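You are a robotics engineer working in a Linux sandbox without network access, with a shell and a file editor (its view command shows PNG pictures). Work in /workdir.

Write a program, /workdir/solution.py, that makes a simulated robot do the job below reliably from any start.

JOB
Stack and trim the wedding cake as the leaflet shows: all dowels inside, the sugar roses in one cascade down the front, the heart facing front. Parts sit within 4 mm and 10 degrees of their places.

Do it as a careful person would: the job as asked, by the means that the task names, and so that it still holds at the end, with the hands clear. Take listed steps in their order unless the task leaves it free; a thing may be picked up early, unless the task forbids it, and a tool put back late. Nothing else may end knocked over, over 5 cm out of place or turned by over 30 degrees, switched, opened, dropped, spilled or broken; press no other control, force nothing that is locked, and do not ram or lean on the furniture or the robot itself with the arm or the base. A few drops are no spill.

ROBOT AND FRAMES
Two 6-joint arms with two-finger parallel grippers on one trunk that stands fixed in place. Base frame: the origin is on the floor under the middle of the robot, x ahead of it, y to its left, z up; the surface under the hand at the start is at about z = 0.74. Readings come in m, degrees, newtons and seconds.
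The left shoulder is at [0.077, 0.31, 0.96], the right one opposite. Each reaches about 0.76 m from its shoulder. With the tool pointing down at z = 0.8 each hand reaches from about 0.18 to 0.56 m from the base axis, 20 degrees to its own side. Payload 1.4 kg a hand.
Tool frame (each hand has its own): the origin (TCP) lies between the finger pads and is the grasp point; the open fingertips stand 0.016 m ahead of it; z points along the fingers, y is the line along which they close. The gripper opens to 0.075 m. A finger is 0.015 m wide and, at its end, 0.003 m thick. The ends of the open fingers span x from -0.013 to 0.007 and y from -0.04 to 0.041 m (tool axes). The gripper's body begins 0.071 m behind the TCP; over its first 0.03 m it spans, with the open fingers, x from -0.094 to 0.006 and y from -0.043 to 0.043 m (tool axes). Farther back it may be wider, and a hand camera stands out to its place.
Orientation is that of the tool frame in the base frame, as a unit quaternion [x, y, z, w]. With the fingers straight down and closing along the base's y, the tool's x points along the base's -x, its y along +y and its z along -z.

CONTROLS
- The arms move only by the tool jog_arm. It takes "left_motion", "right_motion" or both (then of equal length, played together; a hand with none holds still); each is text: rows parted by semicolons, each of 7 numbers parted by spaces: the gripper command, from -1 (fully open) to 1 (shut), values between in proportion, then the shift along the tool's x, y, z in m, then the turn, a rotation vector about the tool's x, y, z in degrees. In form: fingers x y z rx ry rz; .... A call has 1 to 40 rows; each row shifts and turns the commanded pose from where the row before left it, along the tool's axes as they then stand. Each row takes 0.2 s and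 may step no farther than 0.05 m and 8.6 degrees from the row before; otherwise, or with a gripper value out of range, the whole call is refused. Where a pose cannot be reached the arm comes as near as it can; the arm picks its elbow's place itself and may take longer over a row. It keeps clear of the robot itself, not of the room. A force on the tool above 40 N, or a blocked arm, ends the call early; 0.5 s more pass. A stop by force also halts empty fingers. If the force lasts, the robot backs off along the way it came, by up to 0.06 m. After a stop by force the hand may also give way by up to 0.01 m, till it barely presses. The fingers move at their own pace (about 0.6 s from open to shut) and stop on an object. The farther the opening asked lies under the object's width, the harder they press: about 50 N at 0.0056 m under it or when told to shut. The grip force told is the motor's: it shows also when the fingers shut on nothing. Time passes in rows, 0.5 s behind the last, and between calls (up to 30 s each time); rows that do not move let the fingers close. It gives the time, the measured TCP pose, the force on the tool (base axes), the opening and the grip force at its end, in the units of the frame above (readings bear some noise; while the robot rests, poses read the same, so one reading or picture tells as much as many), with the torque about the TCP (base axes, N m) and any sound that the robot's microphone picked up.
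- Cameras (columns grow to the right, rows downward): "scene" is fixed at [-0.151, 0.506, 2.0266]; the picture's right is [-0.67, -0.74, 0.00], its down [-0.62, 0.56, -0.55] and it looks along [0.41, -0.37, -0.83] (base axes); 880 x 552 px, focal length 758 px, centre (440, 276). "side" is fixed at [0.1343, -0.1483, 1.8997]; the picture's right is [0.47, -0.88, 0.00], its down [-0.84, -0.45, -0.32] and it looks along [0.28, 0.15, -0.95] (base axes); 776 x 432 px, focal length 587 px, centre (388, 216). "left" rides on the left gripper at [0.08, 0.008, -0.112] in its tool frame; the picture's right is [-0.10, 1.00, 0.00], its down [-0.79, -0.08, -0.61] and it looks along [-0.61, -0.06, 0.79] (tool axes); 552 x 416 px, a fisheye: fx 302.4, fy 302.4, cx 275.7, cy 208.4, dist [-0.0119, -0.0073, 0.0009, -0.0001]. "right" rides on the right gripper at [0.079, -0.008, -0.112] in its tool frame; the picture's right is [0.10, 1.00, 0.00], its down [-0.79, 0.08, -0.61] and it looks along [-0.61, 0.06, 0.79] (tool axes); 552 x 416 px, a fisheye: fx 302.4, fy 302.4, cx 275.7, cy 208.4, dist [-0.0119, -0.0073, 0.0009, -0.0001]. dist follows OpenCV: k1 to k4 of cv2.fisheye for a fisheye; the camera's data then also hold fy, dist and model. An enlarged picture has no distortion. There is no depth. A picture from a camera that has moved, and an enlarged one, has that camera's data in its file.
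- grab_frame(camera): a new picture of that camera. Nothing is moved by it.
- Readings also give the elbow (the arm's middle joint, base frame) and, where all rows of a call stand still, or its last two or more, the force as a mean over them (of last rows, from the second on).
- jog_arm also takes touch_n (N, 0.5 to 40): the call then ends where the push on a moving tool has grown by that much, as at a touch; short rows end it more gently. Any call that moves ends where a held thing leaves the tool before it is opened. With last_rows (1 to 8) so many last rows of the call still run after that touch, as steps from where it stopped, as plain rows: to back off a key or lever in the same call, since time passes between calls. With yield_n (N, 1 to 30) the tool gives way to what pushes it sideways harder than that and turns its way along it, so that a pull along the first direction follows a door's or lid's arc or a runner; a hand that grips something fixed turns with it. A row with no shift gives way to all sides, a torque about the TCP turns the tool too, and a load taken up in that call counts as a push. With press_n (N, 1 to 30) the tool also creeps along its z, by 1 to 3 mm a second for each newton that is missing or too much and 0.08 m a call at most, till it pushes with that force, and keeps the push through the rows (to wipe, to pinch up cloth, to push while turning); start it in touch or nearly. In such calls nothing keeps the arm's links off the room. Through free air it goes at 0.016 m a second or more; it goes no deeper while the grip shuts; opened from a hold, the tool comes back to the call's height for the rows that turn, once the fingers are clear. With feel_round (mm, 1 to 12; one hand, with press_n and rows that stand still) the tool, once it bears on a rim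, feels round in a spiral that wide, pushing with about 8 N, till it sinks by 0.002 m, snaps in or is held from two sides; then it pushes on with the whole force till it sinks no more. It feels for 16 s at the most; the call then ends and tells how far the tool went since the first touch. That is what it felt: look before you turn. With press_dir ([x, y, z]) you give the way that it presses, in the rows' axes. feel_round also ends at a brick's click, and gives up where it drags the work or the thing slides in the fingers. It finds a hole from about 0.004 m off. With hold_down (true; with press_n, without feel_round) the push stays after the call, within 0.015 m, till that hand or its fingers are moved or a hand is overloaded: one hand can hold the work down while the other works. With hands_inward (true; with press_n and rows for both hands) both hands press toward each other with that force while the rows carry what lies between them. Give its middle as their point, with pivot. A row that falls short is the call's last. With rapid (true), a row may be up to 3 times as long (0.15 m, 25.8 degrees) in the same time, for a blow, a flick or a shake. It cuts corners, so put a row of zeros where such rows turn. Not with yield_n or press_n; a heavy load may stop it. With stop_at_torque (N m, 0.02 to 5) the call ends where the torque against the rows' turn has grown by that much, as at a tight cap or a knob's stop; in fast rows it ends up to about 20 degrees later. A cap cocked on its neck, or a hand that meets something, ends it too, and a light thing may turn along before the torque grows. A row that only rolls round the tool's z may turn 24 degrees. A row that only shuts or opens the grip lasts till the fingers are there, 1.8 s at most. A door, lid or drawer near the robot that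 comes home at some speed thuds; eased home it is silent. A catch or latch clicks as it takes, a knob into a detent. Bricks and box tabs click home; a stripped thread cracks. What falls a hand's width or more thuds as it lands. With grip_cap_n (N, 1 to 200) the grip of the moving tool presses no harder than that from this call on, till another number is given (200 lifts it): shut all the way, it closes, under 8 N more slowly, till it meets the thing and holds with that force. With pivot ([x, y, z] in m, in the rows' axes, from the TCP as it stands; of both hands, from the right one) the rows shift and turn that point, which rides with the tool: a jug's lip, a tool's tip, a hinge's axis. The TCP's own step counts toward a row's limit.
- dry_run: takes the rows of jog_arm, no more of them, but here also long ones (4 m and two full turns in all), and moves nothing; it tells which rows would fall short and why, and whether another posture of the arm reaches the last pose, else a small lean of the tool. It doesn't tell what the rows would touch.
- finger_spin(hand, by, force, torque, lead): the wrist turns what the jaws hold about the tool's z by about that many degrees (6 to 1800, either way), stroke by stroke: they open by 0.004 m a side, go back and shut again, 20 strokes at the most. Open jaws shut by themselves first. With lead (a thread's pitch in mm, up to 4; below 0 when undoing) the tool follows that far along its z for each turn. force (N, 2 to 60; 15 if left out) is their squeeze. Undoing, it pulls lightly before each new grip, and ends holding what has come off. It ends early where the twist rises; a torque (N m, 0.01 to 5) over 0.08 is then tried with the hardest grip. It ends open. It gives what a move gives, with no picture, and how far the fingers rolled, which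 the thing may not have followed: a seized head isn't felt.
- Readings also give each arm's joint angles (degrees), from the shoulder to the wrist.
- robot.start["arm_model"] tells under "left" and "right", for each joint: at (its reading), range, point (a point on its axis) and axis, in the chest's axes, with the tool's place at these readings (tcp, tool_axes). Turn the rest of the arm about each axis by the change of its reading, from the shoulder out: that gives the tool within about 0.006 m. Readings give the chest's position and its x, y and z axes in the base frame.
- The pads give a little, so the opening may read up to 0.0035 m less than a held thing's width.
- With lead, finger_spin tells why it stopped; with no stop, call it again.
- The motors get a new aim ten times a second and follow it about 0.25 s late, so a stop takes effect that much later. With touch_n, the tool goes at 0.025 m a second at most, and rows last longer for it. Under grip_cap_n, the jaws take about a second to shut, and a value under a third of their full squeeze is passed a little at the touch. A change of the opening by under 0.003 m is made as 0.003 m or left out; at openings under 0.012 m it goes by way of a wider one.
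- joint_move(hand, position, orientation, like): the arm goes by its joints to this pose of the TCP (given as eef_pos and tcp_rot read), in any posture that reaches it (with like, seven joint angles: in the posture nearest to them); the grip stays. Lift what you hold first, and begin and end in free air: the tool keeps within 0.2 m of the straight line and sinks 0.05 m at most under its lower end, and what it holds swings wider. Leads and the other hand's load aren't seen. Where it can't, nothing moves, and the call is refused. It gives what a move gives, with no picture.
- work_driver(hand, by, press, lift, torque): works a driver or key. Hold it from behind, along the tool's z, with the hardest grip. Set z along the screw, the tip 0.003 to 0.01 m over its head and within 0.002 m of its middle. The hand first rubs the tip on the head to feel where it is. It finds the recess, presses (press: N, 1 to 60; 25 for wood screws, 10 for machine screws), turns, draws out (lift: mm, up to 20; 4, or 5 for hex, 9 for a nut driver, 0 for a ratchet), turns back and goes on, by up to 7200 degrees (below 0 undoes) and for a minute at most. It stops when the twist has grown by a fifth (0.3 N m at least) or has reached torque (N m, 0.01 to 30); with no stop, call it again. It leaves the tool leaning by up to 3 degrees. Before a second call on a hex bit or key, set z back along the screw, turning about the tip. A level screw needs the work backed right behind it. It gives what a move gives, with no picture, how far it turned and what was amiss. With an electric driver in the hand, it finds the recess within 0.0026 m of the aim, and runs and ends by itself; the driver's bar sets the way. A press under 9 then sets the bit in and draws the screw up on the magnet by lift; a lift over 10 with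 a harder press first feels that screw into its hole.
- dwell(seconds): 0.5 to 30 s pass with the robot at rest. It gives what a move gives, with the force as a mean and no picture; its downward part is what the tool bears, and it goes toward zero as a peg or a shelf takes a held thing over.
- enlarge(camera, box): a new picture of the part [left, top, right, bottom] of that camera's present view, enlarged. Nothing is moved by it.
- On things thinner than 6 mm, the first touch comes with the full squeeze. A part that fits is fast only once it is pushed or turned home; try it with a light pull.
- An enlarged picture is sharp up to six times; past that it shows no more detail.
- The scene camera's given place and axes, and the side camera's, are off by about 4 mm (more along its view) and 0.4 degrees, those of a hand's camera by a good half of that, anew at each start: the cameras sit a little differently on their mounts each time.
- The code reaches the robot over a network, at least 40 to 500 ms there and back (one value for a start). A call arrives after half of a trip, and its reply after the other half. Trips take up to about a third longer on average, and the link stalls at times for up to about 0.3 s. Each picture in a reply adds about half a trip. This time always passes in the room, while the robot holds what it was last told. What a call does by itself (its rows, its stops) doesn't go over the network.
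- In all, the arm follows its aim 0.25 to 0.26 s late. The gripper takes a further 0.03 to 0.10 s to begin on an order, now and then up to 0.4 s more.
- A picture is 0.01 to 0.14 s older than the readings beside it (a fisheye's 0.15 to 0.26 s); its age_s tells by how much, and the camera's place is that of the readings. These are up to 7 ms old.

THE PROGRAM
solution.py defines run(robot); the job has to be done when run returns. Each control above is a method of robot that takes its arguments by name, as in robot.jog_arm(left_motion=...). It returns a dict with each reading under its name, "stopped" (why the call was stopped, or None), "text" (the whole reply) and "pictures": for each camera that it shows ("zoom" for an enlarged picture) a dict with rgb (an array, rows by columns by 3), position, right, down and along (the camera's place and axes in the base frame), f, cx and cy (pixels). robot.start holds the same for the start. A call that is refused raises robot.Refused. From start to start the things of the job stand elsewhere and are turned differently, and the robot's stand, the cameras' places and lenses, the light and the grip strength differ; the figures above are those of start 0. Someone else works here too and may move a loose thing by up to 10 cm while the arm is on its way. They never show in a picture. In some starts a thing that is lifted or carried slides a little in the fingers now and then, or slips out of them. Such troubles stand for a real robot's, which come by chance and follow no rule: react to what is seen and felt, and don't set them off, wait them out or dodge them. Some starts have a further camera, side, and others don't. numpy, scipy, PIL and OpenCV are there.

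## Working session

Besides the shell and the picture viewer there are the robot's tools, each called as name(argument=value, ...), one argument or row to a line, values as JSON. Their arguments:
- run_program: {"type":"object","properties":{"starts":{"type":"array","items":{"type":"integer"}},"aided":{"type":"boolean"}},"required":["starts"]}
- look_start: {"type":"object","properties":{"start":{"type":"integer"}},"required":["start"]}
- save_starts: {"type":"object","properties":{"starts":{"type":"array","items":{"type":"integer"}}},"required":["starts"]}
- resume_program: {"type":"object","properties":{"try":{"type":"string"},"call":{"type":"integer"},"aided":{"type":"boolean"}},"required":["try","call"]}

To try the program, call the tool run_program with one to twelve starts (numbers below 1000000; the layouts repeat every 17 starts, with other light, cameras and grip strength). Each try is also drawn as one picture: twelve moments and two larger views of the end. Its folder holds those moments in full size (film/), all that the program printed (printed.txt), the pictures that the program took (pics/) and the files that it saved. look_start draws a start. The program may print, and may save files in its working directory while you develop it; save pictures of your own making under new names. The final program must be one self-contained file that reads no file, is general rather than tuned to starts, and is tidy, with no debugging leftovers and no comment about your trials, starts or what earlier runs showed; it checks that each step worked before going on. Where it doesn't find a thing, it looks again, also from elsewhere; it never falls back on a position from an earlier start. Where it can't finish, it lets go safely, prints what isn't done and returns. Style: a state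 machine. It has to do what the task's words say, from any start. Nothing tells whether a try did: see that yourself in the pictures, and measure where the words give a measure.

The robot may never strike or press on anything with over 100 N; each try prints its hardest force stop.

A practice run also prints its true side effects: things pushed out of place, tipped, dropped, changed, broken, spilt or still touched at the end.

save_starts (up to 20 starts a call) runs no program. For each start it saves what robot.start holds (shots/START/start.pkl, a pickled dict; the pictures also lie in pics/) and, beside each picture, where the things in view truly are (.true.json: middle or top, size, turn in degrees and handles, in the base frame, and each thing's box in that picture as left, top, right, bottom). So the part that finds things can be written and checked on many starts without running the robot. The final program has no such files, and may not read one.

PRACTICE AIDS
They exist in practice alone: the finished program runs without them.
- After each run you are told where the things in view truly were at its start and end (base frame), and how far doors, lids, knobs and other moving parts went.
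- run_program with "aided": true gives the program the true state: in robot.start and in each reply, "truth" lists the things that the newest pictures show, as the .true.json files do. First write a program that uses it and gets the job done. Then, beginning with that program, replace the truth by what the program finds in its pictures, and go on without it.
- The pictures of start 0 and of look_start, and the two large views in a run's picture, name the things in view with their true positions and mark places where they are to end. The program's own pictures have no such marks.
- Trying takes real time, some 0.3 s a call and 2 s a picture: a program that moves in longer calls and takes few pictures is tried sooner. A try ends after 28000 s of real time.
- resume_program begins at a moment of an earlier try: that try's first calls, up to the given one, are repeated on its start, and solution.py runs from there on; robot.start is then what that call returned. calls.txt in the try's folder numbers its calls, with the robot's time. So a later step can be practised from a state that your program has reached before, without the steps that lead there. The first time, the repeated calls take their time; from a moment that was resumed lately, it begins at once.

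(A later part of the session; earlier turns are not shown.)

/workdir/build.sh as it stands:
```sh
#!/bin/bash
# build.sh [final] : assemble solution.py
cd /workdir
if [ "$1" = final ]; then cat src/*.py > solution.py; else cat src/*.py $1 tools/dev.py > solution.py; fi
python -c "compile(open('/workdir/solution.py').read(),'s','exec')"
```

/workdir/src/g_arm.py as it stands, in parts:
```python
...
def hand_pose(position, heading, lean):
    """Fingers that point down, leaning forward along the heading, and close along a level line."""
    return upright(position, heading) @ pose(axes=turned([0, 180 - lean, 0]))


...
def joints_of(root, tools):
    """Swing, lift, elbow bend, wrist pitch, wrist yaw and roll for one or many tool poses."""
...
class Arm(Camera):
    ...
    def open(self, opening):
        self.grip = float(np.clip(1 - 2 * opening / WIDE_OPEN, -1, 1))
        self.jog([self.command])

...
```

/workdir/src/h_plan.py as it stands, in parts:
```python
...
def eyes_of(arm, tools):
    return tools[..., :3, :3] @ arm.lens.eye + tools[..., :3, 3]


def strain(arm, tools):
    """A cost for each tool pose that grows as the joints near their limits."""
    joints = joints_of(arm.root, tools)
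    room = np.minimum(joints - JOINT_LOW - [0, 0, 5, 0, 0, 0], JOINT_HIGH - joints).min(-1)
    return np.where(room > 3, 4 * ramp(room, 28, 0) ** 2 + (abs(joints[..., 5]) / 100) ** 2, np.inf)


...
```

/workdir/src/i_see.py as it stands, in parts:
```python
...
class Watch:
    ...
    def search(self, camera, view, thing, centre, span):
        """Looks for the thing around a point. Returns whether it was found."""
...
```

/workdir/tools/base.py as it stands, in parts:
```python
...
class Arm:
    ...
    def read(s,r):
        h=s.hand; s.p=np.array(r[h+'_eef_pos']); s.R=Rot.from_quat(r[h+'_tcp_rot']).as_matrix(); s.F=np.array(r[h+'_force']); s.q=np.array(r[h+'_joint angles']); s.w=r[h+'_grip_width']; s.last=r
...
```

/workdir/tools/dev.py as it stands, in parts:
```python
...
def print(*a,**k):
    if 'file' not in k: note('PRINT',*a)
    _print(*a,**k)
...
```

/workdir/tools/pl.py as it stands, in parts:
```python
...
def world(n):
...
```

```bash
cd /workdir; cat src/j_work.py; cat tools/dev.py; cat resume.txt
```

```text
# ----------------------------------------------------------------------------------------------
# The work
# ----------------------------------------------------------------------------------------------
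MOST_SETBACKS = 6    # for one step of the leaflet
LOOKOUTS = [(0.27, 0.2, 1.12, -10, 15), (0.27, 0.44, 1.06, 20, 15), (0.2, 0.3, 1.08, -35, 0), (0.45, 0.36, 1.08, -45, 15)]


class Job:
    """A state machine: each state is a method that does one step, checks it and returns the next state."""

    def __init__(self, robot):
        self.robot, self.world = robot, World()
        self.arms = [Arm(robot, "left"), Arm(robot, "right")]
        fixed = [Camera(robot, name) for name in ("scene", "side") if name in robot.start["pictures"]]
        self.watch = Watch(self.world, fixed, self.arms)
        self.todo = self.world.leaflet_steps()
        self.arm = self.part = self.slot = self.grasp = self.spin = self.origin = None
        self.entries = 0

    def run(self, state):
        while state is not None:
            try:
                state = state()
            except (Trouble, self.robot.Refused) as trouble:
                print(f"In step '{state.__name__}': {trouble}.")
                self.world.setbacks += 1
                over = self.world.setbacks - MOST_SETBACKS
                state = self.recover if over <= 0 else self.give_up if over <= 2 else self.report

    # Moves

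    def other(self, arm):
        return self.arms[1 - self.arms.index(arm)]

    def obstacles(self, arm):
        other = self.other(arm)
        return sum((part.placed() for part in other.parts), self.world.obstacles() + other.bulk())

    @staticmethod
    def move(arm, *goals, **options):
        """Returns whether the arm went all the way."""
        joints = joints_of(arm.root, arm.as_read(goals[-1]))
        if np.any((joints < JOINT_LOW - 4) | (joints > JOINT_HIGH + 4)):
            raise Trouble(f"the {arm.name} arm cannot reach so far")
        stopped = arm.go(*goals, **options) or ""
        for part in arm.parts:
            if arm.opening < 0.5 * part.hold.width:
                arm.release(None)
                raise Trouble(f"the {part.name} has slipped out of the fingers")
        if "force" in stopped or "block" in stopped:
            raise Trouble(f"the {arm.name} arm has met something")
        return not stopped

    def travel(self, arm, goal, pace=0.035, lowest=0.0):
        for _ in range(3):
            if self.move(arm, *plan_route(arm, goal, self.obstacles(arm), lowest), pace=pace):
                return
        raise Trouble(f"the {arm.name} arm does not get there")

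    def near(self, arm, goal, target):
        self.travel(arm, plan_standoff(arm, goal, self.obstacles(arm), target))

    def hover(self, arm, x, y, z, heading, lean, lowest=0.0):
        """Goes to a pose that is given for the left hand, and mirrored for the right."""
        side = np.sign(arm.root[1])
        goal = hand_pose([x, y * side, z], heading * side, lean)
        if length(goal[:3, 3] - arm.pose[:3, 3]) > 0.02 or abs(heading_and_lean(arm.pose)[0] - heading * side) > 10:
            self.travel(arm, goal, lowest=lowest)

    def rest(self, arm, lowest=0.0):
        self.hover(arm, 0.27, 0.44, 1.04, -25, 15, lowest)

    def rest_both(self, lowest=0.0):
        """The hand that is less far out makes way first."""
        for arm in sorted(self.arms, key=lambda arm: length((arm.pose[:3, 3] - arm.root)[:2])):
            self.rest(arm, lowest)

    def post(self, watcher):
        """Brings the free hand to where it sees the slot from the side."""
        watcher.open(WIDE_OPEN)
        for goal in plan_posts(self.world, watcher, self.slot, self.arm, self.tool_over(self.slot.depth)):
            route = plan_route(watcher, goal, self.obstacles(watcher))
            if watcher.can_go(*route):
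                self.move(watcher, *route, pace=0.035)
                return
        raise Trouble(f"the {watcher.name} arm has no place to watch from")

    def retreat(self, arm):
        self.move(arm, plan_retreat(arm, self.obstacles(arm)), pace=0.015)

    def tool_over(self, height):
        """The tool pose that holds the part so high over its seat."""
        return raised(self.slot.pose @ upright((0, 0, 0), self.spin), height) @ inverse(self.part.offset)

    def steer(self, height, **options):
        """Brings the part's foot so high over the slot's mouth; a small turn is not worth the play that it stirs up."""
        goal = self.tool_over(self.slot.depth + height)
        if length(turn_of(goal[:3, :3].T @ self.arm.pose[:3, :3])) < 2.2:
            goal = pose(self.slot.mouth + height * UP - self.part.foot) @ self.arm.pose
        self.move(self.arm, goal, **options)

    def miss(self, rough=False):
        """Looks with both hands how far the part's foot is from the slot's mouth."""
        part, slot = self.part, self.slot
        self.watch.see_together(self.arm, self.other(self.arm), part, slot, rough)
        miss = part.foot - slot.mouth
        note('miss', miss * 1000, 'tilt %.1f yaw %.1f' % (tilt_of(part.pose), wrap(yaw_of(part.pose) - yaw_of(slot.pose) - self.spin)))
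        return miss

    def squeeze(self):
        """Closes the fingers; on a soft part they press harder step by step, till it gives as much as it can without a dent."""
        arm, hold = self.arm, self.part.hold
        for force in np.arange(hold.force, hold.force + 8, 0.7):
            arm.close(force)
            if not self.part.weight:
                return
            arm.wait(1)
            if arm.opening < hold.width + 0.0001:
                return

    # States

    def prepare(self):
        """Finds the cameras' places on the hands, and takes a first look before anything moves."""
        for arm in self.arms:
            arm.calibrate()
        self.watch.survey(self.world.unknown(), [*self.watch.fixed, *self.arms])
        return self.survey

    def survey(self):
        """Looks for the things whose place is not known, if need be from several places."""
        world, watch = self.world, self.watch
        self.rest_both(1.02)
        watch.survey(world.unknown(), [*watch.fixed, *self.arms])
        for lookout, arm in itertools.product(LOOKOUTS, self.arms):
            if world.unknown():
                self.hover(arm, *lookout, lowest=1.06)
                watch.survey(world.unknown(), [arm, *watch.fixed])
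                self.rest(arm, 1.06)
        if world.unknown():
            raise Trouble("not found: " + ", ".join(thing.name for thing in world.unknown()))
        if world.leaflet.offset is None:
            watch.place_leaflet()
        return self.choose

    def choose(self):
        """Picks the part, the arm and the grasp for the leaflet's next step."""
        if not self.todo:
            return self.finish
        world, slot = self.world, self.todo[0]
        plan = best_move(world, self.arms, world.spare(slot.kind), slot)
        if plan.cost > 3 and "dowel" not in slot.kind:
            alike = [later for later in self.todo[1:] if (later.kind, later.host) == (slot.kind, slot.host)]
            stops = [alike] if slot.is_hole else free_spots(world, plan.part)
            plan = plan_detour(world, self.arms, plan.part, slot, stops, min(plan.cost - 1.5, 20)) or plan
        if np.isinf(plan.cost):
            raise Trouble(f"no arm can bring the {slot}")
        cost, self.arm, self.part, self.slot, self.grasp, self.spin = plan
        note('plan', self.slot.kind, self.slot is slot, self.arm.name, '%.1f' % cost, np.array(heading_and_lean(self.part.pose @ self.grasp)), self.spin)
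        return self.approach

    def approach(self):
        """Brings the hand near the part, and looks whether it is still where it was."""
        arm, part = self.arm, self.part
        self.rest(self.other(arm))
        expected = part.pose
        self.near(arm, raised(part.pose @ self.grasp, part.height - part.rise - part.hold.height + 0.045), part.foot)
        self.watch.locate(arm, part.base)
        moved = length(part.place - expected[:3, 3]) > 0.025 or abs(wrap(yaw_of(part.pose) - yaw_of(expected))) > 12
        return self.choose if moved or part.name != self.slot.kind else self.grip

    def grip(self):
        """Brings the fingers around the part under the eye of their camera, closes them and lifts."""
        arm, part = self.arm, self.part
        goal = part.pose @ self.grasp
        arm.open(part.hold.opening)
        self.travel(arm, raised(goal, 0.025), 0.02)
        self.watch.register(arm, part.base)
        for tries, height in enumerate((0.007, 0, 0, 0, 0, 0, 0, 0, 0)):
            self.move(arm, raised(goal, height), pace=0.01)
            self.watch.register(arm, part.base)
            miss = (inverse(goal) @ arm.pose)[:3, 3]
            note('grasp miss', miss * 1000)
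            if np.all(abs(miss) < np.array([0.002, 0.0013, 0.002]) + 0.0002 * tries):
                break
        else:
            raise Trouble(f"the fingers do not get around the {part.name}")
        self.squeeze()
        if arm.opening < 0.7 * part.hold.width:
            raise Trouble(f"the fingers have missed the {part.name}")
        self.origin = Slot(part.name, None, part.pose)
        offset = inverse(arm.pose) @ part.pose
        offset[1, 3] -= (offset @ self.grasp)[1, 3]
        arm.hold(part, offset)
        self.move(arm, raised(arm.pose, 0.012 if self.slot.host is None else 0.03), pace=0.01, free=False)
        return self.set_down if self.slot.host is None else self.carry

    def set_down(self):
        """Stands the part on the table, turned so that it can be taken up better."""
        arm = self.arm
        if length(self.slot.pose[:3, 3] - self.part.place) > 0.03:
            self.travel(arm, self.tool_over(0.02))
        else:
            turn = heading_and_lean(self.tool_over(0))[0] - heading_and_lean(arm.pose)[0]
            self.move(arm, *[self.part.pose @ upright((0, 0, 0), share * turn) @ inverse(self.part.offset) for share in (1 / 3, 2 / 3)],
                      self.tool_over(0.012))
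        arm.load = 0.0
        self.move(arm, self.tool_over(-0.002), pace=0.005, free=False)
        return self.release

    def carry(self):
        """Brings the part over its slot, and the other hand to where it sees that from the side."""
        arm, watcher, slot = self.arm, self.other(self.arm), self.slot
        self.rest(watcher)
        self.near(arm, self.tool_over(slot.depth + 0.025), slot.mouth)
        self.watch.locate(arm, self.world.large)
        self.post(watcher)
        self.watch.locate(watcher, self.world.large)
        self.miss(rough=True)
        self.travel(arm, self.tool_over(slot.depth + 0.012), 0.015)
        self.miss(rough=True)
        self.entries = 0
        return self.align

    def align(self):
        """Steers till the part's foot is seen just over the mouth."""
        for tries in range(12):
            self.steer(0.004, pace=0.006)
            miss = self.miss()
            if length(miss[:2]) < (0.0008 if self.slot.is_hole else 0.001) + 0.0001 * tries and miss[2] < 0.007:
                return self.enter
        raise Trouble(f"the {self.part.name} does not come to rest over its place")

    def enter(self):
        """Lowers the part a little way, and looks whether it goes in."""
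        way_in = min(0.008, self.slot.depth - self.slot.let_go)
        self.steer(-way_in, pace=0.004, free=False)
        miss = self.miss()
        if self.part.weight and miss[2] < 0.0005 and length(miss[:2]) < 0.0018:
            return self.release
        if miss[2] < -0.4 * way_in and length(miss[:2]) < 0.0015 + 0.2 * way_in:
            return self.seat
        self.entries += 1
        if self.entries > 4:
            raise Trouble(f"the {self.part.name} does not go in")
        self.steer(0.008, pace=0.006, free=False)
        self.miss()
        return self.align

    def seat(self):
        """Lowers the part till the hole or the peg guides it for good."""
        slot = self.slot
        self.steer(slot.let_go - slot.depth, pace=0.005, free=False)
        if self.part.foot[2] > slot.mouth[2] - 0.5 * (slot.depth - slot.let_go):
            raise Trouble(f"the {self.part.name} sticks")
        return self.release

    def release(self):
        """Opens the fingers, on a tier gently so that it slides down its peg, and draws the hand back."""
        arm, part, slot = self.arm, self.part, self.slot
        if part.weight and slot.host is not None:
            arm.open(arm.opening + 0.0005)
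        arm.open(max(part.hold.width + 0.009, 0.03) if slot.is_hole else part.hold.opening)
        arm.release(slot.seat, slot.host)
        self.retreat(arm)
        return self.check

    def check(self):
        """Looks whether the part has come to rest on its seat. If it stands too high, it is set anew."""
        arm, part, slot = self.arm, self.part, self.slot
        if slot.host is None:
            self.watch.locate(arm, part)
            return self.choose
        height = self.watch.height_in([self.other(arm), arm], part, slot)
        self.rest(self.other(arm))
        if height > 0.003:
            part.put(raised(slot.seat, height), slot.host)
            raise Trouble(f"the {part.name} stands {height / MM:.0f} mm too high")
        if slot is self.todo[0]:
            self.todo.pop(0)
            part.done, self.world.setbacks = True, 0
        return self.choose

    def recover(self):
        """Goes on with the part if it is still held; else clears the hand and looks around anew."""
        arm, part, slot = self.arm, self.part, self.slot
        if arm is not None and arm.parts:
            height = 0.012 if slot.host is None else np.clip(slot.mouth[2] + 0.02 - part.foot[2], 0.005, 0.05)
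            self.move(arm, raised(arm.pose, height), pace=0.01, free=False)
            return self.set_down if slot.host is None else self.carry
        if arm is not None:
            arm.open(max(arm.opening, part.hold.opening))
            self.retreat(arm)
            self.arm = None
        return self.survey

    def give_up(self):
        """Takes a part that is still held back to where it came from."""
        arm = self.arm
        if arm is not None and arm.parts:
            self.slot, self.spin = self.origin, 0
            self.move(arm, raised(arm.pose, 0.04), pace=0.01, free=False)
            self.set_down()
            self.release()
        return self.finish

    def finish(self):
        self.rest_both()
        return self.report

    def report(self):
        print("Not done: " + ", ".join(map(str, self.todo)) + "." if self.todo else "The cake is finished.")


def run(robot):
    job = Job(robot)
    job.run(job.prepare)
# ---- development logging (not part of the final program)
import os, pickle, time as _time
np.set_printoptions(precision=1, suppress=True, linewidth=220)
_TXT=open('texts.txt','w'); _LOG=open('log.txt','w'); _ST={'t':0,'n':0,'pic':0,'robot':None}; _MOVES=[]
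def note(*a): print('[%3d %5.0f]'%(_ST['n'],_ST['t']),*a,file=_LOG,flush=True)
class _Robot:
    def __init__(s,r): s._r=r; s.start=r.start; s.Refused=r.Refused
    def __getattr__(s,k):
        f=getattr(s._r,k)
        def g(**kw):
            o=f(**kw); _ST['n']+=1; _ST['t']=o.get('time',_ST['t'])
            if k not in('enlarge','grab_frame'): print(_ST['n'],k,repr(o.get('stopped')),o.get('text','').replace('\n',' // '),file=_TXT,flush=True)
            if o.get('stopped'): note('STOP',o['stopped'][:110])
            for w in ('thud','click','crack'):
                if w in o.get('text',''): note('SOUND',[l for l in o['text'].split('\n') if w in l])
            if 'truth' in o: _ST['truth']=o['truth']
            if k in('jog_arm','dwell'): _ST['last']=o
            return o
        return g
_fit=fit; _adjust=adjust; _FITS={}
def adjust(sights,place,spread,reach):
    v,Q=_adjust(sights,place,spread,reach)
    for (view,model),T,q in zip(sights,place(v),Q):
        eye=carry(inverse(T),view.eye); X=model.edges(eye,5*length(eye-model.solids[0].middle)/view.f)[0]
        if len(X):
            u=view.project(carry(T,X)); _FITS.setdefault(getattr(view,'n',0),[]).append((q,u[view.shows(u)].astype(np.float16),len(sights)))
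    return v,Q
def fit(view,model,guess,spread,reach):
    T,q=_fit(view,model,guess,spread,reach)
    _ST['fit']=(q,(T[:3,3]-guess[:3,3])*1000,turn_of(unit(T[:3,:3].T).T@unit(guess[:3,:3].T))); return T,q
_seek=seek
def seek(view,model,guesses,spread,rounds=2):
    T,q=_seek(view,model,guesses,spread,rounds); guess=guesses[0]
    _ST['fit']=(q,(T[:3,3]-guess[:3,3])*1000,turn_of(unit(T[:3,:3].T).T@unit(guess[:3,:3].T))); return T,q
_bt=best_turn
def best_turn(view,thing,placed,slack):
    T,q=_bt(view,thing,placed,slack); _ST['fit']=(q,*_ST['fit'][1:]); return T,q
_look=Camera.look
def _l(c,*a):
    v=_look(c,*a); v.n=_ST['n']; return v
Camera.look=_l
def _wrap(cls,name,fmt,static=False):
    f=getattr(cls,name)
    def g(*a,**k):
        try: r=f(*a,**k)
        except Trouble as e: note(name,'TROUBLE',e,*(_F() if name!='see_together' else [_ST['both'][0]*10])); raise
        m=fmt(r,*a,**k)
        if m is not None: note(name,*m)
        return r
    setattr(cls,name,staticmethod(g) if static else g)
_F=lambda:('q %.2f'%_ST['fit'][0],_ST['fit'][1],_ST['fit'][2])
_wrap(Watch,'locate',lambda r,s,a,t:(a.name,t.name,*_F(),'at',t.place*1000,'%.1f'%yaw_of(t.pose),'corr',a.shift*1000,turn_of(a.twist)))
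_wrap(Watch,'search',lambda r,s,c,v,t,*a:(c.name,t.name,(t.place*1000,round(yaw_of(t.pose))) if r else None,'q %.2f'%_ST.get('fit',[0])[0]))
_wrap(Watch,'register',lambda r,s,a,t:(a.name,t.name,*_F()))
_wrap(Watch,'see_together',lambda r,s,h,w,p,*k:('q',(_ST['both'][0]*100).astype(int),'sq %.3f'%p.squash,'off',(inverse(p.offset)[:3,3])*1000,'lean %.1f'%(180-tilt_of(p.offset)),'H',turn_of(_ST['both'][1][0][:3,:3])))
_wrap(Arm,'close',lambda r,a,f:(a.name,'w %.1f'%(a.opening*1000),_ST['last'][a.name+'_finger_force']))
_go=Arm.go
def _g(a,*goals,**k):
    q0=joints_of(a.root,a.reading); r=_go(a,*goals,**k); e=inverse(goals[-1])@a.pose
    _MOVES.append((a.name,_ST['n'],q0,joints_of(a.root,a.as_read(goals[-1])),joints_of(a.root,a.command),joints_of(a.root,a.reading),[p.name for p in a.parts],k.get('free',True),r,a.load,a.root))
    note('  go',a.name,len(goals),goals[-1][:3,3]*1000,np.array(heading_and_lean(goals[-1])),'err',(a.pose[:3,3]-goals[-1][:3,3])*1000,'%.1f'%length(turn_of(e[:3,:3])),'w %.1f'%(a.opening*1000),*(['F',np.array(_ST['last'][a.name+'_force'])] if not k.get('free',True) else [])); return r
Arm.go=_g
import sys,types,glob
_M=types.ModuleType('sol'); sys.modules['sol']=_M
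for _c in (View,Solid,Model,Thing,Slot,World,Camera,Arm,Watch,Job,Hold,Plan): _c.__module__='sol'; setattr(_M,_c.__name__,_c)
View.__getstate__=lambda s:{**s.__dict__,'colours':None,'hidden':None}
View.__copy__=lambda s:(lambda v:(v.__dict__.update(s.__dict__),v)[1])(View.__new__(View))
class _P(pickle.Pickler):
    def persistent_id(s,o): return 'robot' if isinstance(o,_Robot) else None
class _U(pickle.Unpickler):
    def persistent_load(s,i): return _ST['robot']
os.makedirs('ck',exist_ok=True)
def _state(name):
    f=getattr(Job,name)
    def g(job,*a):
        note('=====',name); _ST['job']=job
        with open('ck/%d.pkl'%_ST['n'],'wb') as o: _P(o).dump((name,job))
        return f(job,*a)
    g.__name__=name; setattr(Job,name,g)
for _n in 'survey choose approach grip set_down carry align enter seat release check press recover finish give_up put_back pick_up'.split():
    if hasattr(Job,_n): _state(_n)
def _snap(name):
    f=getattr(Watch,name)
    def g(*a,**k):
        if _ST.get('job') and not os.path.exists('ck/%d.pkl'%_ST['n']):
            with open('ck/%d.pkl'%_ST['n'],'wb') as o: _P(o).dump((name,_ST['job']))
        return f(*a,**k)
    setattr(Watch,name,g)
for _n in ('locate','see_together','height_in'): _snap(_n)
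def restore(path):
    name,job=_U(open(path,'rb')).load(); W=World(); _ST['n']=int(os.path.basename(path)[:-4])
    for old,new in zip(job.world.things,W.things):
        for k,v in new.__dict__.items():
            if k not in('carrier','offset','parts','name','pinkness','squash','done') or not hasattr(old,k): setattr(old,k,v)
    steps=job.world.leaflet_steps()[-len(job.todo):] if job.todo else []
    for old,new in zip(job.todo,steps): old.__dict__.update(new.__dict__)
    for k,v in W.__dict__.items():
        if not hasattr(job.world,k): setattr(job.world,k,v)
    for k,v in Job(_ST['robot0']).__dict__.items():
        if not hasattr(job,k): setattr(job,k,v)
    job.robot=_ST['robot']
    return name,job
_print=print
def print(*a,**k):
    if 'file' not in k: note('PRINT',*a)
    _print(*a,**k)
_run=run
def run(robot):
    t0=_time.process_time(); R=_ST['robot']=_Robot(robot); _ST['robot0']=types.SimpleNamespace(start=pickle.load(open(glob.glob('/workdir/shots/*/start.pkl')[0],'rb')))
    try:
        if robot.start.get('time',0)>1:
            name,job=restore(open('/workdir/resume.txt').read().strip()); open('offset.txt','w').write(str(_ST['n']))
            if 'experiment' in globals(): experiment(job,R)
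            else: job.run(getattr(job,name))
        else: _run(R)
    finally:
        note('cpu %.0f'%(_time.process_time()-t0)); pickle.dump(_FITS,open('fits.pkl','wb')); pickle.dump(_MOVES,open('moves.pkl','wb'))
/workdir/runs/037_start114/ck/13.pkl
```

```bash
cd /workdir; ./build.sh; cat tools/pl.py tools/rp.py; cat tools/sm.py; cat tools/ed.py
```

```text
exec(open('/workdir/tools/s1.py').read().split("if __name__")[0])
np.set_printoptions(precision=0)
LAST=[0]
def note(*a): LAST[0]=a[1]
class FR:
    def __init__(s,n): s.start=pickle.load(open('/workdir/shots/%d/start.pkl'%n,'rb'))
SV=pickle.load(open('/workdir/my/survey.pkl','rb'))
CAKE=[(.45,-.1),(.4,.1),(.45,-.1),(.4,-.1),(.45,-.1),(.45,-.1),(.4,-.05),(.4,.05),(.45,-.1),(.45,-.05),(.4,.05),(.45,-.1),(.45,-.1),(.4,-.05),(.45,-.05),(.5,0),(.45,0)]
def world(n):
    W=World(); R=FR(n); tp=true_poses(n); W.large.put(upright([*CAKE[n],0.85]))
    for key in ('medium','small','rack','block','heart'):
        th=getattr(W,key)
        if key in tp: th.put(upright([*tp[key][0][:2],TABLE+th.rise],tp[key][1]))
        else:
            T,q=max((SV[n,c,key] for c in('scene','side')),key=lambda x:x[1])
            if q<0.6:
                r=[t for t in truth(n) if 'rose' in t['name']]; print('block?',q,[(t['name'][:4],t['centre'],t['yaw']) for t in r])
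            th.put(upright([*T[:2,3],TABLE+th.rise],yaw_of(T)))
    for r,c in zip(W.roses,'blue pink blue blue pink'.split()): r.name=c+' rose'
    fn='/workdir/my/leaf%d.npy'%n
    if not os.path.exists(fn): np.save(fn,max((find_leaflet(View(R.start['pictures'][c]),W.leaflet,W.large.place) for c in('scene','side')),key=lambda t:t[1])[0])
    W.leaflet.put(np.load(fn)); return W,[Arm(R,'left'),Arm(R,'right')]
if __name__=='__main__':
  for n in map(int,sys.argv[1:]) if len(sys.argv)>1 else range(17):
    W,A=world(n); line='%2d'%n; t0=time.time(); S=W.leaflet_steps()
    for a in A: a.opening=0.014
    if os.environ.get('RH'):
        for r in W.roses: r.hold=r.hold._replace(height=float(os.environ['RH'].split(',')[0])*MM,short=float(os.environ['RH'].split(',')[1])*MM)
    for slot in S:
      for leg in range(2):
        P=best_move(W,A,W.spare(slot.kind) if leg==0 else [P.part],slot); c=P.cost
        if P.cost>3 and leg==0 and 'dowel' not in slot.kind:
            stops=free_spots(W,P.part) if not slot.is_hole else [[s for s in S[S.index(slot)+1:] if s.kind==slot.kind and s.host is slot.host]]
            P=plan_detour(W,A,P.part,slot,stops,min(P.cost-1.5,20)) or P
        end=P.slot.pose@upright((0,0,0),P.spin)@P.grasp
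        if 'dowel' in slot.kind: line+=' %s%.1f'%(P.arm.name[0],P.cost)
        else: line+=' |%s %s%.1f %.0f>%.0f/%.0f'%(slot.kind[0] if P.slot is slot else '(%.0f %s)'%(c,(P.slot.pose[:2,3]-P.part.place[:2])*100),P.arm.name[0],P.cost,heading_and_lean(P.part.pose@P.grasp)[0],*heading_and_lean(end))
        if np.isfinite(P.cost) and P.slot.host is not None:
            T=plan_posts(W,A[1-A.index(P.arm)],P.slot,P.arm,end)[0]; c=LAST[0][0]; B=gripper_balls(.075); H=gripper_balls(.035); dk=pose(polar(-0.05,heading_and_lean(end)[0],0.06))@end; gp=(length(carry(T,B[:,:3])[:,None]-carry(dk,H[:,:3]))-B[:,3:]-H[:,3]).min(); line+=' w%.0f g%.0f l%.0f @%.0f,%.0f'%(c,gp*100,heading_and_lean(T)[1],abs(heading_and_lean(T)[0]-heading_and_lean(end)[0]),100*length((carry(T,A[0].lens.eye)-P.slot.mouth)[:2]))
        P.part.put(P.slot.seat,P.slot.host)
        if P.slot is slot: P.part.done=True; break
    if os.environ.get('RH'): line=' |'.join(x for x in line.split(' |') if x[0] in 'bp(' and 'w' not in x)
    print(line,'%.0fs'%(time.time()-t0))
"""offline replay: job state at a checkpoint, arm readings and pictures of later calls"""
import os,sys,glob,json,re,pickle,types,cv2,numpy as np
os.makedirs('/tmp/rp',exist_ok=True); os.chdir('/tmp/rp'); sys.path.insert(0,'/workdir/tools')
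exec(''.join(open(f).read() for f in sorted(glob.glob('/workdir/src/*.py')))+open('/workdir/tools/dev.py').read())
from ov import pic_files; from mont import mont
_LOG=sys.stdout if os.environ.get('V') else _LOG; print=_print
_ST['robot0']=types.SimpleNamespace(start=pickle.load(open(glob.glob('/workdir/shots/*/start.pkl')[0],'rb')))
def reply_of(run,n):
    last=None
    for l in open(run+'/texts.txt'):
        k=int(l.split()[0])
        if k>n: break
        if 'eef_pos' in l: last=l
    return {k:json.loads(v) for k,v in re.findall(r'(\w+_(?:eef_pos|tcp_rot|grip_width)): (\[[^\]]*\]|[\d.]+)',last)}
def picture(run,n):
    f=pic_files(run)[n]; d=json.load(open(f[:-4]+'.json')); d['rgb']=cv2.imread(f)[:,:,::-1]; return d
class Fake:
    def __init__(s,run,ns): s.run,s.ns=run,list(ns); s.Refused=KeyError
    def grab_frame(s,camera): n=s.ns.pop(0); _ST['n']=n; return {'pictures':{camera:picture(s.run,n)}}
    def enlarge(s,camera,box): n=s.ns.pop(0); _ST['n']=n; return {'pictures':{'zoom':picture(s.run,n)}}
def at(run,n,pics=None):
    """the job as it was just before picture n (from the last snapshot or checkpoint before it)"""
    run=glob.glob('/workdir/runs/'+run)[0]; k=max(int(os.path.basename(f)[:-4]) for f in glob.glob(run+'/ck/*.pkl') if int(os.path.basename(f)[:-4])<n)
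    _ST['robot']=Fake(run,pics or range(n,n+9)); name,job=restore(run+'/ck/%d.pkl'%k); r=reply_of(run,n)
    if k<n-1:
        for a in job.arms: a.take(r)
    return job
def draw(view,models,size=None):
    im=view.colours[:,:,::-1].clip(0,255).astype(np.uint8).copy(); k=(size or im.shape[1])/im.shape[1]; im=cv2.resize(im,None,fx=k,fy=k,interpolation=cv2.INTER_CUBIC)
    for m,c in zip(models,[(0,0,255),(0,200,0),(255,0,255)]):
        u=view.project(m.edges(view.eye,6*length(view.eye-m.solids[0].middle)/view.f/k)[0])
        for p in u[view.shows(u)]: cv2.circle(im,tuple(np.round(((p+.5)*k-.5)*16).astype(int)),9,c,-1,cv2.LINE_AA,4)
    return im[::-1,::-1].copy()
"""sm.py run : one line per part"""
import sys,re,glob
for run in sorted(sum((glob.glob('/workdir/runs/'+a) for a in sys.argv[1:]),[])):
    print('#',run.split('/')[-1]); cur=None; out=[]
    def flush():
        if cur: print('%s %s %s n%d e%d q%s %s'%(cur['n'],cur['plan'],cur['last'],cur['miss'],cur['enter'],'/'.join(map(str,cur['q'])),' '.join(cur['x'])))
    for l in open(run+'/log.txt'):
        m=re.match(r'\[ *(\d+) +(\d+)\] *(.*)',l)
        if not m: continue
        n,t,s=m.groups()
        if s.startswith('plan '):
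            flush(); w=s.split(); cur=dict(n=n,plan=w[0 +1][:2]+w[2][:1]+('' if 'True' in s else '*')+' '+('L' if ' left' in s else 'R'),miss=0,enter=0,q=[99]*4,x=[],last='')
        if cur is None:
            if 'PRINT' in s: print(s)
            continue
        if s.startswith('miss '): cur['miss']+=1; cur['last']=re.sub(r' +',' ',s[5:]).replace('[ ','[').replace('tilt ','t').replace('yaw ','y')
        if s=='===== enter': cur['enter']+=1
        if s.startswith('see_together q'):
            q=list(map(int,re.search(r'\[([^\]]*)\]',s).group(1).split())); cur['q']=[min(a,b) for a,b in zip(cur['q'],q)]
        if s.startswith('SEEK'): cur['seek']=cur.get('seek',0)+1; cur['x']=[x for x in cur['x'] if not x.startswith('seek')]+['seek%d'%cur['seek']]
        if s.startswith('heights'): cur['x'].append('h'+'@'.join(re.search(r'best (\S+) at (\S+)',s).groups()))
        if s.startswith(('PRINT','SOUND','STOP')): cur['x'].append('<%s %s>'%(n,s[5:75].strip()))
    flush()
def sub(path, old, new, count=1):
    path='/workdir/'+path; s=open(path).read(); assert old in s, (path, old[:70]); open(path,'w').write(s.replace(old,new,count))
def between(path, a, b, new):
    path='/workdir/'+path; s=open(path).read(); i=s.index(a); j=s.index(b,i) if b else len(s); open(path,'w').write(s[:i]+new+s[j:])
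```

```bash
cd /workdir; timeout 560 python tools/pl.py 0 4 13 14 15 16 2>&1 | cut -c1-220 | tail -120
```

```text
 0 l0.3 w0 g9 l45 @80,30 l0.0 w1 g8 l35 @70,33 l0.0 w1 g11 l45 @100,30 l0.0 w0 g11 l45 @100,30 |(inf [0. 0.]) l0.6 45>-60/28 |m l0.5 30>-45/36 w0 g8 l45 @85,30 l2.0 w0 g9 l45 @80,30 r1.5 w0 g10 l45 @90,30 l1.2 w0 g10 l45
 4 l0.3 w0 g9 l45 @80,30 l0.0 w1 g8 l35 @70,33 l0.0 w1 g11 l45 @100,30 l0.0 w0 g11 l45 @100,30 |m r0.4 119>45/28 w0 g9 l45 @85,30 l2.0 w0 g9 l45 @80,30 r1.4 w0 g10 l45 @90,30 l1.2 w0 g10 l45 @90,30 |s r0.0 -25>45/32 w0 g
13 l0.0 w0 g10 l45 @90,30 l0.0 w1 g11 l35 @100,30 l0.0 w1 g11 l45 @110,30 l0.0 w0 g8 l45 @80,30 |(4 [0. 0.]) r1.0 134>15/24 |m r0.2 105>45/28 w0 g12 l45 @95,33 l1.7 w0 g8 l45 @80,30 l1.4 w1 g11 l45 @100,30 l1.2 w0 g10 l4
14 l0.0 w0 g8 l45 @80,30 l0.0 w1 g11 l35 @100,30 l0.0 w0 g11 l45 @100,30 l0.0 w0 g8 l45 @80,30 |m l0.4 51>-45/32 w0 g9 l45 @85,30 l1.7 w0 g8 l45 @80,30 l1.6 w1 g9 l45 @80,30 l1.2 w0 g10 l45 @90,30 |s r8.5 -35>45/72 w0 g9
15 l0.1 w0 g9 l45 @80,30 l0.0 w1 g11 l45 @100,30 l0.0 w0 g8 l45 @80,30 l0.0 w0 g8 l45 @80,30 |m l0.4 -64>-45/32 w0 g9 l45 @85,30 l1.8 w0 g8 l45 @80,30 l1.5 w0 g9 l45 @80,30 l1.2 w0 g10 l45 @90,30 |s l0.3 -50>-45/40 w0 g9
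16 l0.0 w0 g8 l45 @80,30 l0.0 w1 g11 l45 @100,30 l0.0 w0 g8 l45 @80,30 l0.0 w0 g8 l45 @80,30 |(inf [0. 0.]) l0.7 64>-45/28 |m l0.3 45>-45/28 w0 g9 l45 @85,30 l1.7 w0 g8 l45 @80,30 l1.5 w1 g11 l45 @100,30 l1.2 w0 g10 l45 
```

```bash
cd /workdir; timeout 570 python tools/pl.py 0 13 14 15 16 2>&1 | sed -E 's/ w[0-9]+ g[0-9-]+ l[0-9]+ @[0-9]+,[0-9]+//g'; python - <<'E'
import sys; sys.argv=['x']
exec(open('/workdir/tools/pl.py').read().split("if __name__=='__main__':\n  for")[0])
W,A=world(0); a=A[0]
for L in [(0.27, 0.2, 1.12, -10, 15), (0.27, 0.44, 1.06, 20, 15), (0.2, 0.3, 1.08, -35, 0), (0.45, 0.36, 1.08, -45, 15),(0.27,0.44,1.04,-25,15),(0.3,0.2,1.08,-15,25),(0.33,0.2,1.1,-20,30),(0.33,0.22,1.1,-25,30),(0.33,0.15,1.08,-30,25),(0.4,0.4,1.08,0,30),(0.3,0.5,1.06,25,25)]:
    T=hand_pose(L[:3],*L[3:]); print(L,joints_of(a.root,T),strain(a,T), 'eye',eyes_of(a,T)*100,'looks at',(lambda e,d:(e+d*(0.76-e[2])/d[2])*100)(eyes_of(a,T),T[:3,:3]@a.lens.axes[2]))
E
```

```text
 0 l0.3 l0.0 l0.0 l0.0 |(inf [0. 0.]) l0.6 45>-60/28 |m l0.5 30>-45/36 l2.0 r1.5 l1.2 |s r0.0 -12>45/32 |b r3.2 -6>-40/40 |p r1.4 -6>-20/44 |b r0.9 4>0/44 |p r1.1 -6>10/44 |b r0.8 -16>50/44 |h r2.3 -42>90/48 10s
13 l0.0 l0.0 l0.0 l0.0 |(4 [0. 0.]) r1.0 134>15/24 |m r0.2 105>45/28 l1.7 l1.4 l1.2 |s r0.1 -2>45/32 |b l2.7 -60>-60/60 |p l1.2 -50>-30/48 |b r1.0 -10>-0/44 |p r1.2 0>10/44 |b r0.8 10>50/44 |h r2.1 -93>90/44 11s
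14 l0.0 l0.0 l0.0 l0.0 |m l0.4 51>-45/32 l1.7 l1.6 l1.2 |s r8.5 -35>45/72 |b r5.1 11>-40/40 |p r1.5 1>-20/44 |b r1.0 1>-0/44 |p r1.2 -19>10/44 |b r0.8 21>50/44 |h r1.9 -55>90/48 14s
15 l0.1 l0.0 l0.0 l0.0 |m l0.4 -64>-45/32 l1.8 l1.5 l1.2 |s l0.3 -50>-45/40 |b l1.3 -41>-60/48 |p l1.1 -51>-30/48 |b r1.0 -1>-0/44 |p r1.1 9>10/44 |b r0.8 -1>50/44 |h r7.7 -94>90/52 14s
16 l0.0 l0.0 l0.0 l0.0 |(inf [0. 0.]) l0.7 64>-45/28 |m l0.3 45>-45/28 l1.7 l1.5 l1.2 |s r0.7 -97>45/32 |(6 [-19.  23.]) r1.0 6>-0/44 |b l3.4 -10>-60/44 |p r1.5 6>-20/44 |b r1.0 -4>-0/44 |p r1.2 -4>10/44 |b r0.8 -4>50/44 |h l1.7 4>-90/48 11s
(0.27, 0.2, 1.12, -10, 15) [-25.  -3.  60. 109.   4. -15.] inf eye [ 17.  23. 121.] looks at [74.  8. 76.]
(0.27, 0.44, 1.06, 20, 15) [34. -6. 77. 94. -4. 13.] 2.5097485896459495 eye [ 17.  41. 115.] looks at [66. 55. 76.]
(0.2, 0.3, 1.08, -35, 0) [ -8. -16.  81. 115.  -0.  27.] inf eye [ 14.  35. 119.] looks at [39. 13. 76.]
(0.45, 0.36, 1.08, -45, 15) [  9.  40.   9. 122. -12.  53.] inf eye [ 38.  44. 117.] looks at [73.  4. 76.]
(0.27, 0.44, 1.04, -25, 15) [ 34.  -5.  81.  96. -13.  58.] 3.3671297707661445 eye [ 18.  49. 113.] looks at [60. 26. 76.]
(0.3, 0.2, 1.08, -15, 25) [-24. -12.  79.  88.   4.  -8.] 1.3278746124336613 eye [ 19.  24. 115.] looks at [90. -0. 76.]
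(0.33, 0.2, 1.1, -20, 30) [-20.  -9.  73.  86.   0.  -0.] 0.9555536297221376 eye [ 21.  25. 116.] looks at [110. -14.  76.]
(0.33, 0.22, 1.1, -25, 30) [-15. -10.  74.  86.  -5.   9.] 1.0564108860840886 eye [ 22.  28. 116.] looks at [107. -18.  76.]
(0.33, 0.15, 1.08, -30, 25) [-29.  -2.  70.  87.  -0.   1.] 1.0735383903958915 eye [ 23.  22. 115.] looks at [ 85. -20.  76.]
(0.4, 0.4, 1.08, 0, 30) [19.  4. 65. 82. -9. 16.] 0.5030582471178248 eye [ 27.  41. 114.] looks at [119.  35.  76.]
(0.3, 0.5, 1.06, 25, 25) [41. -2. 75. 83. -7. 15.] 0.6073528048945503 eye [ 19.  46. 113.] looks at [85. 71. 76.]
```

```bash
cd /workdir; python tools/sm.py '036*' '037*' | awk '/^#/{print; next} {s=$2; for(i=4;i<=NF;i++) if($i ~ /^h[0-9]/) s=s" "$i; printf "%s; ", s} END{print ""}' | sed 's/#/\n#/g' | cut -c1-420; grep -c UNSEEN runs/03[67]*/log.txt
```

```text
# 036_start103
lod h0.54@0.8; lod h0.34@75.0; lod h0.62@0.9; lod h0.62@0.8; met h0.93@0.0; shd h0.62@0.8; shd h0.14@7.3; shd h0.69@0.9; smt h0.88@-0.0; blr h0.38@-0.0; pir h0.27@0.2 h0.47@-0.2; blr h0.55@0.0; pir h0.52@0.1; blr h0.61@-0.2; heF*; heT h0.74@0.1; 
# 036_start104
lod h0.54@0.9; lod h0.35@2.9; lod h0.22@2.9; lod h0.54@0.9; met h0.95@-0.0; shd h0.62@1.0; shd h0.36@4.6; shd h0.17@2.8; smt h0.95@0.0; blr h0.53@-0.0; pir h0.49@-0.6; blr h0.44@-0.0; pir h0.51@0.6; blr h0.41@-0.2; heT h0.77@0.0; 
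# 036_start105
lod h0.30@2.9; lod h0.35@2.8; lod h0.15@13.3; lod h0.54@0.9; met*; met h0.98@-0.1; shd h0.23@15.2; shd h0.62@0.9; shd h0.26@2.9; smt h0.95@-0.0; blr h0.38@-0.7; pir h0.44@-0.8; blr h0.43@-0.2; pir h0.47@-0.5; blr h0.37@-0.2; heT h0.78@0.0; 
# 036_start107
lod h0.62@0.9; lod h0.30@2.9; lod h0.62@0.9; lod h0.54@0.9; met; met h0.97@-0.1; shd h0.17@15.4; shd h0.26@12.0; shd h0.62@0.9; smt h0.95@0.1; blr h0.52@-0.3; pir h0.47@0.3; blr h0.52@-0.2; pir h0.44@-1.1; blr h0.49@0.2; heT; heT h0.76@0.1; 
# 036_start108
lod h0.62@0.9; lod h0.30@2.8; lod h0.12@13.2; lod h0.62@0.9; met h0.96@-0.1; shd h0.25@2.7; shd h0.27@3.7; shd h0.62@0.9; smt; smt; smt h0.94@0.0; blr; 
# 036_start109
lod h0.23@2.7; lod h0.24@75.0; lod h0.32@42.9; lod h0.62@0.8; met*; met; met*; met h0.96@-0.1; shd h0.54@0.9; shd h0.38@3.2; shd h0.54@0.9; smt h0.94@0.0; blr h0.46@-0.1; pir h0.56@0.6; blr h0.49@-0.4; pir h0.39@-1.0; blr h0.35@0.2; heT h0.73@0.2; 
# 037_start108
lod h0.62@0.9; lod h0.30@2.9; lod h0.24@12.4; lod h0.54@0.9; met h0.94@-0.1; shd h0.25@2.7; shd h0.62@0.9; shd h0.62@0.9; smt h0.94@-0.0; blr h0.43@-0.6; pir h0.44@-0.3; blr h0.38@-0.1; pir h0.57@-0.3; blr h0.61@0.3; heT h0.79@0.1; 
# 037_start110
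lod h0.62@0.8; lod h0.30@2.9; lod h0.54@0.9; lod h0.62@0.9; met h0.96@-0.1; shd h0.18@2.8; shd h0.27@4.5; shd h0.62@0.9; smt; smt; 
# 037_start111
lod h0.62@0.9; lod h0.39@2.7; lod h0.54@0.9; lod h0.54@0.9; met*; met h0.79@-0.2; shd h0.62@0.9; shd h0.54@1.0; shd h0.62@1.0; smt h0.96@-0.0; blr h0.30@-0.7 h0.53@-1.2; pir h0.51@-0.3; blr h0.50@0.1; pir h0.49@-0.8; blr h0.42@-0.4; heT; heT; heT; heT h0.74@0.1; 
# 037_start112
lod; lod h0.54@0.9; lod h0.54@0.8; lod h0.62@0.9; lod h0.54@0.9; met h0.96@-0.0; shd h0.54@0.9; shd h0.62@0.9; shd h0.62@0.9; smt h0.96@0.1; blr h0.30@-0.5; pir h0.35@4.2 h0.45@-0.6; blr h0.45@0.1; pir h0.49@-0.7; blr h0.43@-0.4; heT h0.79@0.0; 
# 037_start113
lod h0.25@35.9; lod h0.30@2.9; lod h0.15@12.8; lod h0.54@0.9; met*; met; met h0.97@-0.0; shd h0.17@14.8; shd h0.32@11.5; shd h0.62@0.9; smt h0.93@0.1; blr h0.10@23.4 h0.17@-1.7; pir h0.37@-0.1; blr h0.46@-0.4; pir h0.56@-0.0; blr h0.52@0.5; heT h0.76@0.2; 
# 037_start114
lod h0.62@0.9; lod h0.35@2.9; lod h0.24@12.9; lod h0.54@0.9; met*; met h0.97@-0.1; shd h0.18@3.0; shd h0.32@4.5; shd h0.62@0.9; smt h0.94@0.0; blr h0.49@-0.4; pir h0.38@-0.7; blr h0.47@-0.4; pir h0.37@-0.4; blr h0.44@-0.4; heT h0.76@0.1; 
runs/036_start103/log.txt:0
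runs/036_start104/log.txt:0
runs/036_start105/log.txt:0
runs/036_start107/log.txt:0
runs/036_start108/log.txt:0
runs/036_start109/log.txt:0
runs/037_start108/log.txt:0
runs/037_start110/log.txt:0
runs/037_start111/log.txt:0
runs/037_start112/log.txt:0
runs/037_start113/log.txt:1
runs/037_start114/log.txt:0
```

```bash
cd /workdir; grep -n "plan blue" runs/037_start113/log.txt | head -2; awk '/plan blue/{c++} c==1' runs/037_start113/log.txt | awk '/===== align/{p=1} p' | head -32 | cut -c1-200; echo; awk '/plan blue/{c++} c==1' runs/037_start114/log.txt | awk '/===== enter/{p=1} p' | head -12 | cut -c1-200
```

```text
508:[439   632] plan blue rose True right 3.2 [ 1.7 40. ] -40
775:[636   870] plan blue rose True right 0.9 [-5.7 44. ] 10
[469   680] ===== align
[470   682]   go right 1 [388.8 -19.4 901.3] [-39.8  38.9] err [0.8 1.4 0.5] 0.2 w 29.8
[472   682] see_together q [79 94 54 80] sq 1.000 off [-12.4  -0.4  47.4] lean 39.3 H [-0.1  0.1  0.1]
[472   682] miss [0.2 0.6 3.8] tilt 0.4 yaw 0.5
[472   682] ===== enter
[473   685]   go right 1 [388.9 -19.4 889.4] [-39.5  39. ] err [ 0.9 -0.8  1.4] 0.3 w 29.8 F [0.1 1.6 1.7]
[475   685] see_together q [75 80 46 89] sq 1.000 off [-12.2  -0.5  46.4] lean 40.9 H [ 0.  -0.   0.5]
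[475   685] miss [-1.  -0.1 -3.6] tilt 1.7 yaw 1.1
[475   685] ===== seat
[476   688]   go right 1 [389.8 -20.3 878.8] [-39.   39.3] err [ 2.6 -1.9  7.9] 1.2 w 29.8 F [1.3 2.3 4.6]
[476   688] ===== release
[478   692]   go right 1 [346.7  14.  898.3] [-38.7  40.7] err [ 0.6 -1.4 -1. ] 0.4 w 37.7
[478   692] ===== check
[479   692] heights [0.8 0.5 0.2 0.4 0.3 0.7 1.  1. ] best 0.10 at 23.4 yaw -0.0
[480   692] heights [1.7 0.5 0.8 0.3 0.3 0.3 0.2 0.3] best 0.17 at -1.7 yaw 0.0
[480   692] UNSEEN
[481   697]   go left 1 [ 270.  440. 1040.] [-25.  15.] err [0.3 0.7 0.4] 0.4 w 74.4
[481   697] ===== choose
[481   697] plan pink rose True right 1.4 [ 1.4 44. ] -20
[481   697] ===== approach
[482   703]   go right 6 [ 504.4 -318.6  839. ] [ 1.4 44. ] err [1.3 0.4 0.8] 0.3 w 37.7
[483   703] search right flower block (array([ 572.2, -350.4,  768. ]), 4) q 0.85
[483   703] locate right flower block q 0.85 [-3.   5.9  0.7] [-4.4  0.4 -5.7] at [ 572.2 -350.4  768. ] 4.3 corr [-11.6  -9.3  -3.7] [-4.2  2.1 -3.4]
[483   703] ===== grip
[485   708]   go right 1 [ 537.1 -323.   822. ] [ 4.3 44. ] err [ 2.3 -0.1  0.7] 0.2 w 43.7
[486   708] register right flower block q 0.92 [-1.2 -1.   0.5] [-0.2  0.5 -0.1]
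[487   709]   go right 1 [ 537.1 -323.   804. ] [ 4.3 44. ] err [-3.  -0.8 -1.1] 0.3 w 43.7
[488   709] register right flower block q 0.89 [-0.3 -0.9 -0.1] [ 0.1 -0.1 -0.1]
[488   709] grasp miss [-2.2  0.3 -6.2]
[489   711]   go right 1 [ 537.1 -323.   797. ] [ 4.3 44. ] err [-2.5 -0.5 -2.4] 0.5 w 43.7
[490   711] register right flower block q 0.93 [0.2 0.3 0.2] [ 0.1 -0.   0.1]
[490   711] grasp miss [ 3.7 -0.5  0.1]

[440   599] ===== enter
[441   602]   go right 1 [400.2 -23.6 885.2] [-39.   33.9] err [-0.7 -0.6 -0.9] 0.2 w 29.7 F [0.6 0.7 1.4]
[443   602] see_together q [83 84 73 84] sq 1.000 off [-3.8  2.  43.4] lean 35.6 H [ 0.1 -0.  -0.3]
[443   602] miss [-0.9 -0.2 -8.5] tilt 2.3 yaw 0.0
[443   602] ===== seat
[444   604]   go right 1 [398.4 -23.7 875.4] [-39.2  35.5] err [-0.4  0.4 -1.2] 0.4 w 29.7 F [ 2.9  3.  -0.3]
[444   604] ===== release
[446   608]   go right 1 [359.9   7.8 908.3] [-39.   35.2] err [ 0.5 -0.9 -0.3] 0.5 w 37.6
[446   608] ===== check
[447   608] heights [4.9 1.9 2.  1.2 1.4 1.6 1.5 1.6] best 0.49 at -0.4 yaw 0.0
[448   612]   go left 1 [ 270.  440. 1040.] [-25.  15.] err [-0.1 -0.2  0.2] 0.4 w 74.5
[448   612] ===== choose
```

```bash
cd /workdir; python - <<'E'
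import glob,re,collections
D=collections.defaultdict(list)
for f in sorted(glob.glob('runs/03[67]*/log.txt')):
    L=[re.sub(r'^\[.*?\] *','',l.strip()) for l in open(f)]; kind=None
    for i,l in enumerate(L):
        if l.startswith('plan '): kind=l.split()[2] if l.split()[2] not in('True','False') else 'heart'
        if l=='===== enter':
            m=[x for x in L[i:i+6] if x.startswith('miss')]
            nx=[x for x in L[i+1:i+9] if x.startswith('=====')][0][6:9]
            if m:
                v=list(map(float,re.search(r'\[(.*?)\]',m[0]).group(1).split())); D[kind,nx].append((v[2],(v[0]**2+v[1]**2)**.5))
for k,v in D.items(): print(k,len(v),'z:',' '.join('%.1f'%z for z,_ in sorted(v)[-14:]),'| xy:',' '.join('%.1f'%x for x in sorted(x for _,x in v)[-6:]))
E
```

```text
Traceback (most recent call last):
  File "<stdin>", line 9, in <module>
IndexError: list index out of range
```

```bash
cd /workdir; cat > tools/en.py <<'E'
import glob,re,collections,sys
D=collections.defaultdict(list)
for f in sorted(glob.glob('/workdir/runs/%s/log.txt'%sys.argv[1])):
    L=[re.sub(r'^\[.*?\] *','',l.strip()) for l in open(f)]; kind=None
    for i,l in enumerate(L):
        if l.startswith('plan '): kind=l.split()[2] if l.split()[2] not in('True','False') else 'heart'
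        if l=='===== '+sys.argv[2]:
            m=[x for x in L[i:i+6] if x.startswith('miss')]; q=[x for x in L[i:i+6] if x.startswith('see_together q')]
            nx=[x for x in L[i+1:i+30] if x.startswith('=====')][0][6:9]
            if m:
                v=list(map(float,re.search(r'\[(.*?)\]',m[0]).group(1).split())); D[kind,nx].append((v[2],(v[0]**2+v[1]**2)**.5,list(map(int,re.search(r'\[(.*?)\]',q[0]).group(1).split()))))
for k,v in D.items(): print(k,len(v),'z:',' '.join('%.1f'%x[0] for x in sorted(v)[-14:]),'| xy:',' '.join('%.1f'%x for x in sorted(x[1] for x in v)[-6:]),'| q',[min(x[2][i] for x in v) for i in range(4)])
E
python tools/en.py '03[67]*' enter
```

```text
('dowel', 'sea') 84 z: -6.2 -6.2 -6.0 -5.8 -5.8 -5.6 -5.4 -5.4 -5.3 -5.3 -5.0 -4.7 -4.6 -4.3 | xy: 1.0 1.0 1.0 1.0 1.2 1.5 | q [69, 66, 51, 58]
('tier', 'rel') 23 z: -1.8 -1.8 -1.8 -1.8 -1.8 -1.7 -1.7 -1.7 -1.6 -1.6 -1.6 -1.5 -1.2 -0.7 | xy: 0.7 0.7 0.8 0.9 1.0 1.4 | q [56, 87, 51, 64]
('rose', 'sea') 51 z: -7.3 -7.1 -7.0 -6.9 -6.8 -6.7 -6.7 -6.7 -6.7 -6.6 -6.4 -6.2 -3.6 -3.6 | xy: 1.3 1.3 1.3 1.6 1.7 2.8 | q [49, 71, 46, 56]
('heart', 'sea') 10 z: -9.8 -9.8 -9.6 -9.0 -7.7 -7.6 -6.6 -5.8 -5.6 -3.8 | xy: 0.4 0.4 0.4 0.4 0.5 0.6 | q [78, 78, 80, 76]
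('dowel', 'ali') 6 z: -0.6 -0.3 -0.2 -0.1 -0.1 0.0 | xy: 3.3 4.4 6.0 7.1 7.4 8.2 | q [92, 87, 59, 61]
('rose', 'ali') 10 z: -3.2 -2.8 -2.6 -2.5 -2.2 -2.1 -1.8 -1.5 -1.5 -0.3 | xy: 2.0 2.2 2.4 2.8 3.1 5.2 | q [58, 55, 50, 53]
('heart', 'ali') 1 z: -2.8 | xy: 0.9 | q [91, 95, 87, 85]
('rose', 'rec') 1 z: -2.1 | xy: 2.1 | q [85, 94, 48, 67]
```

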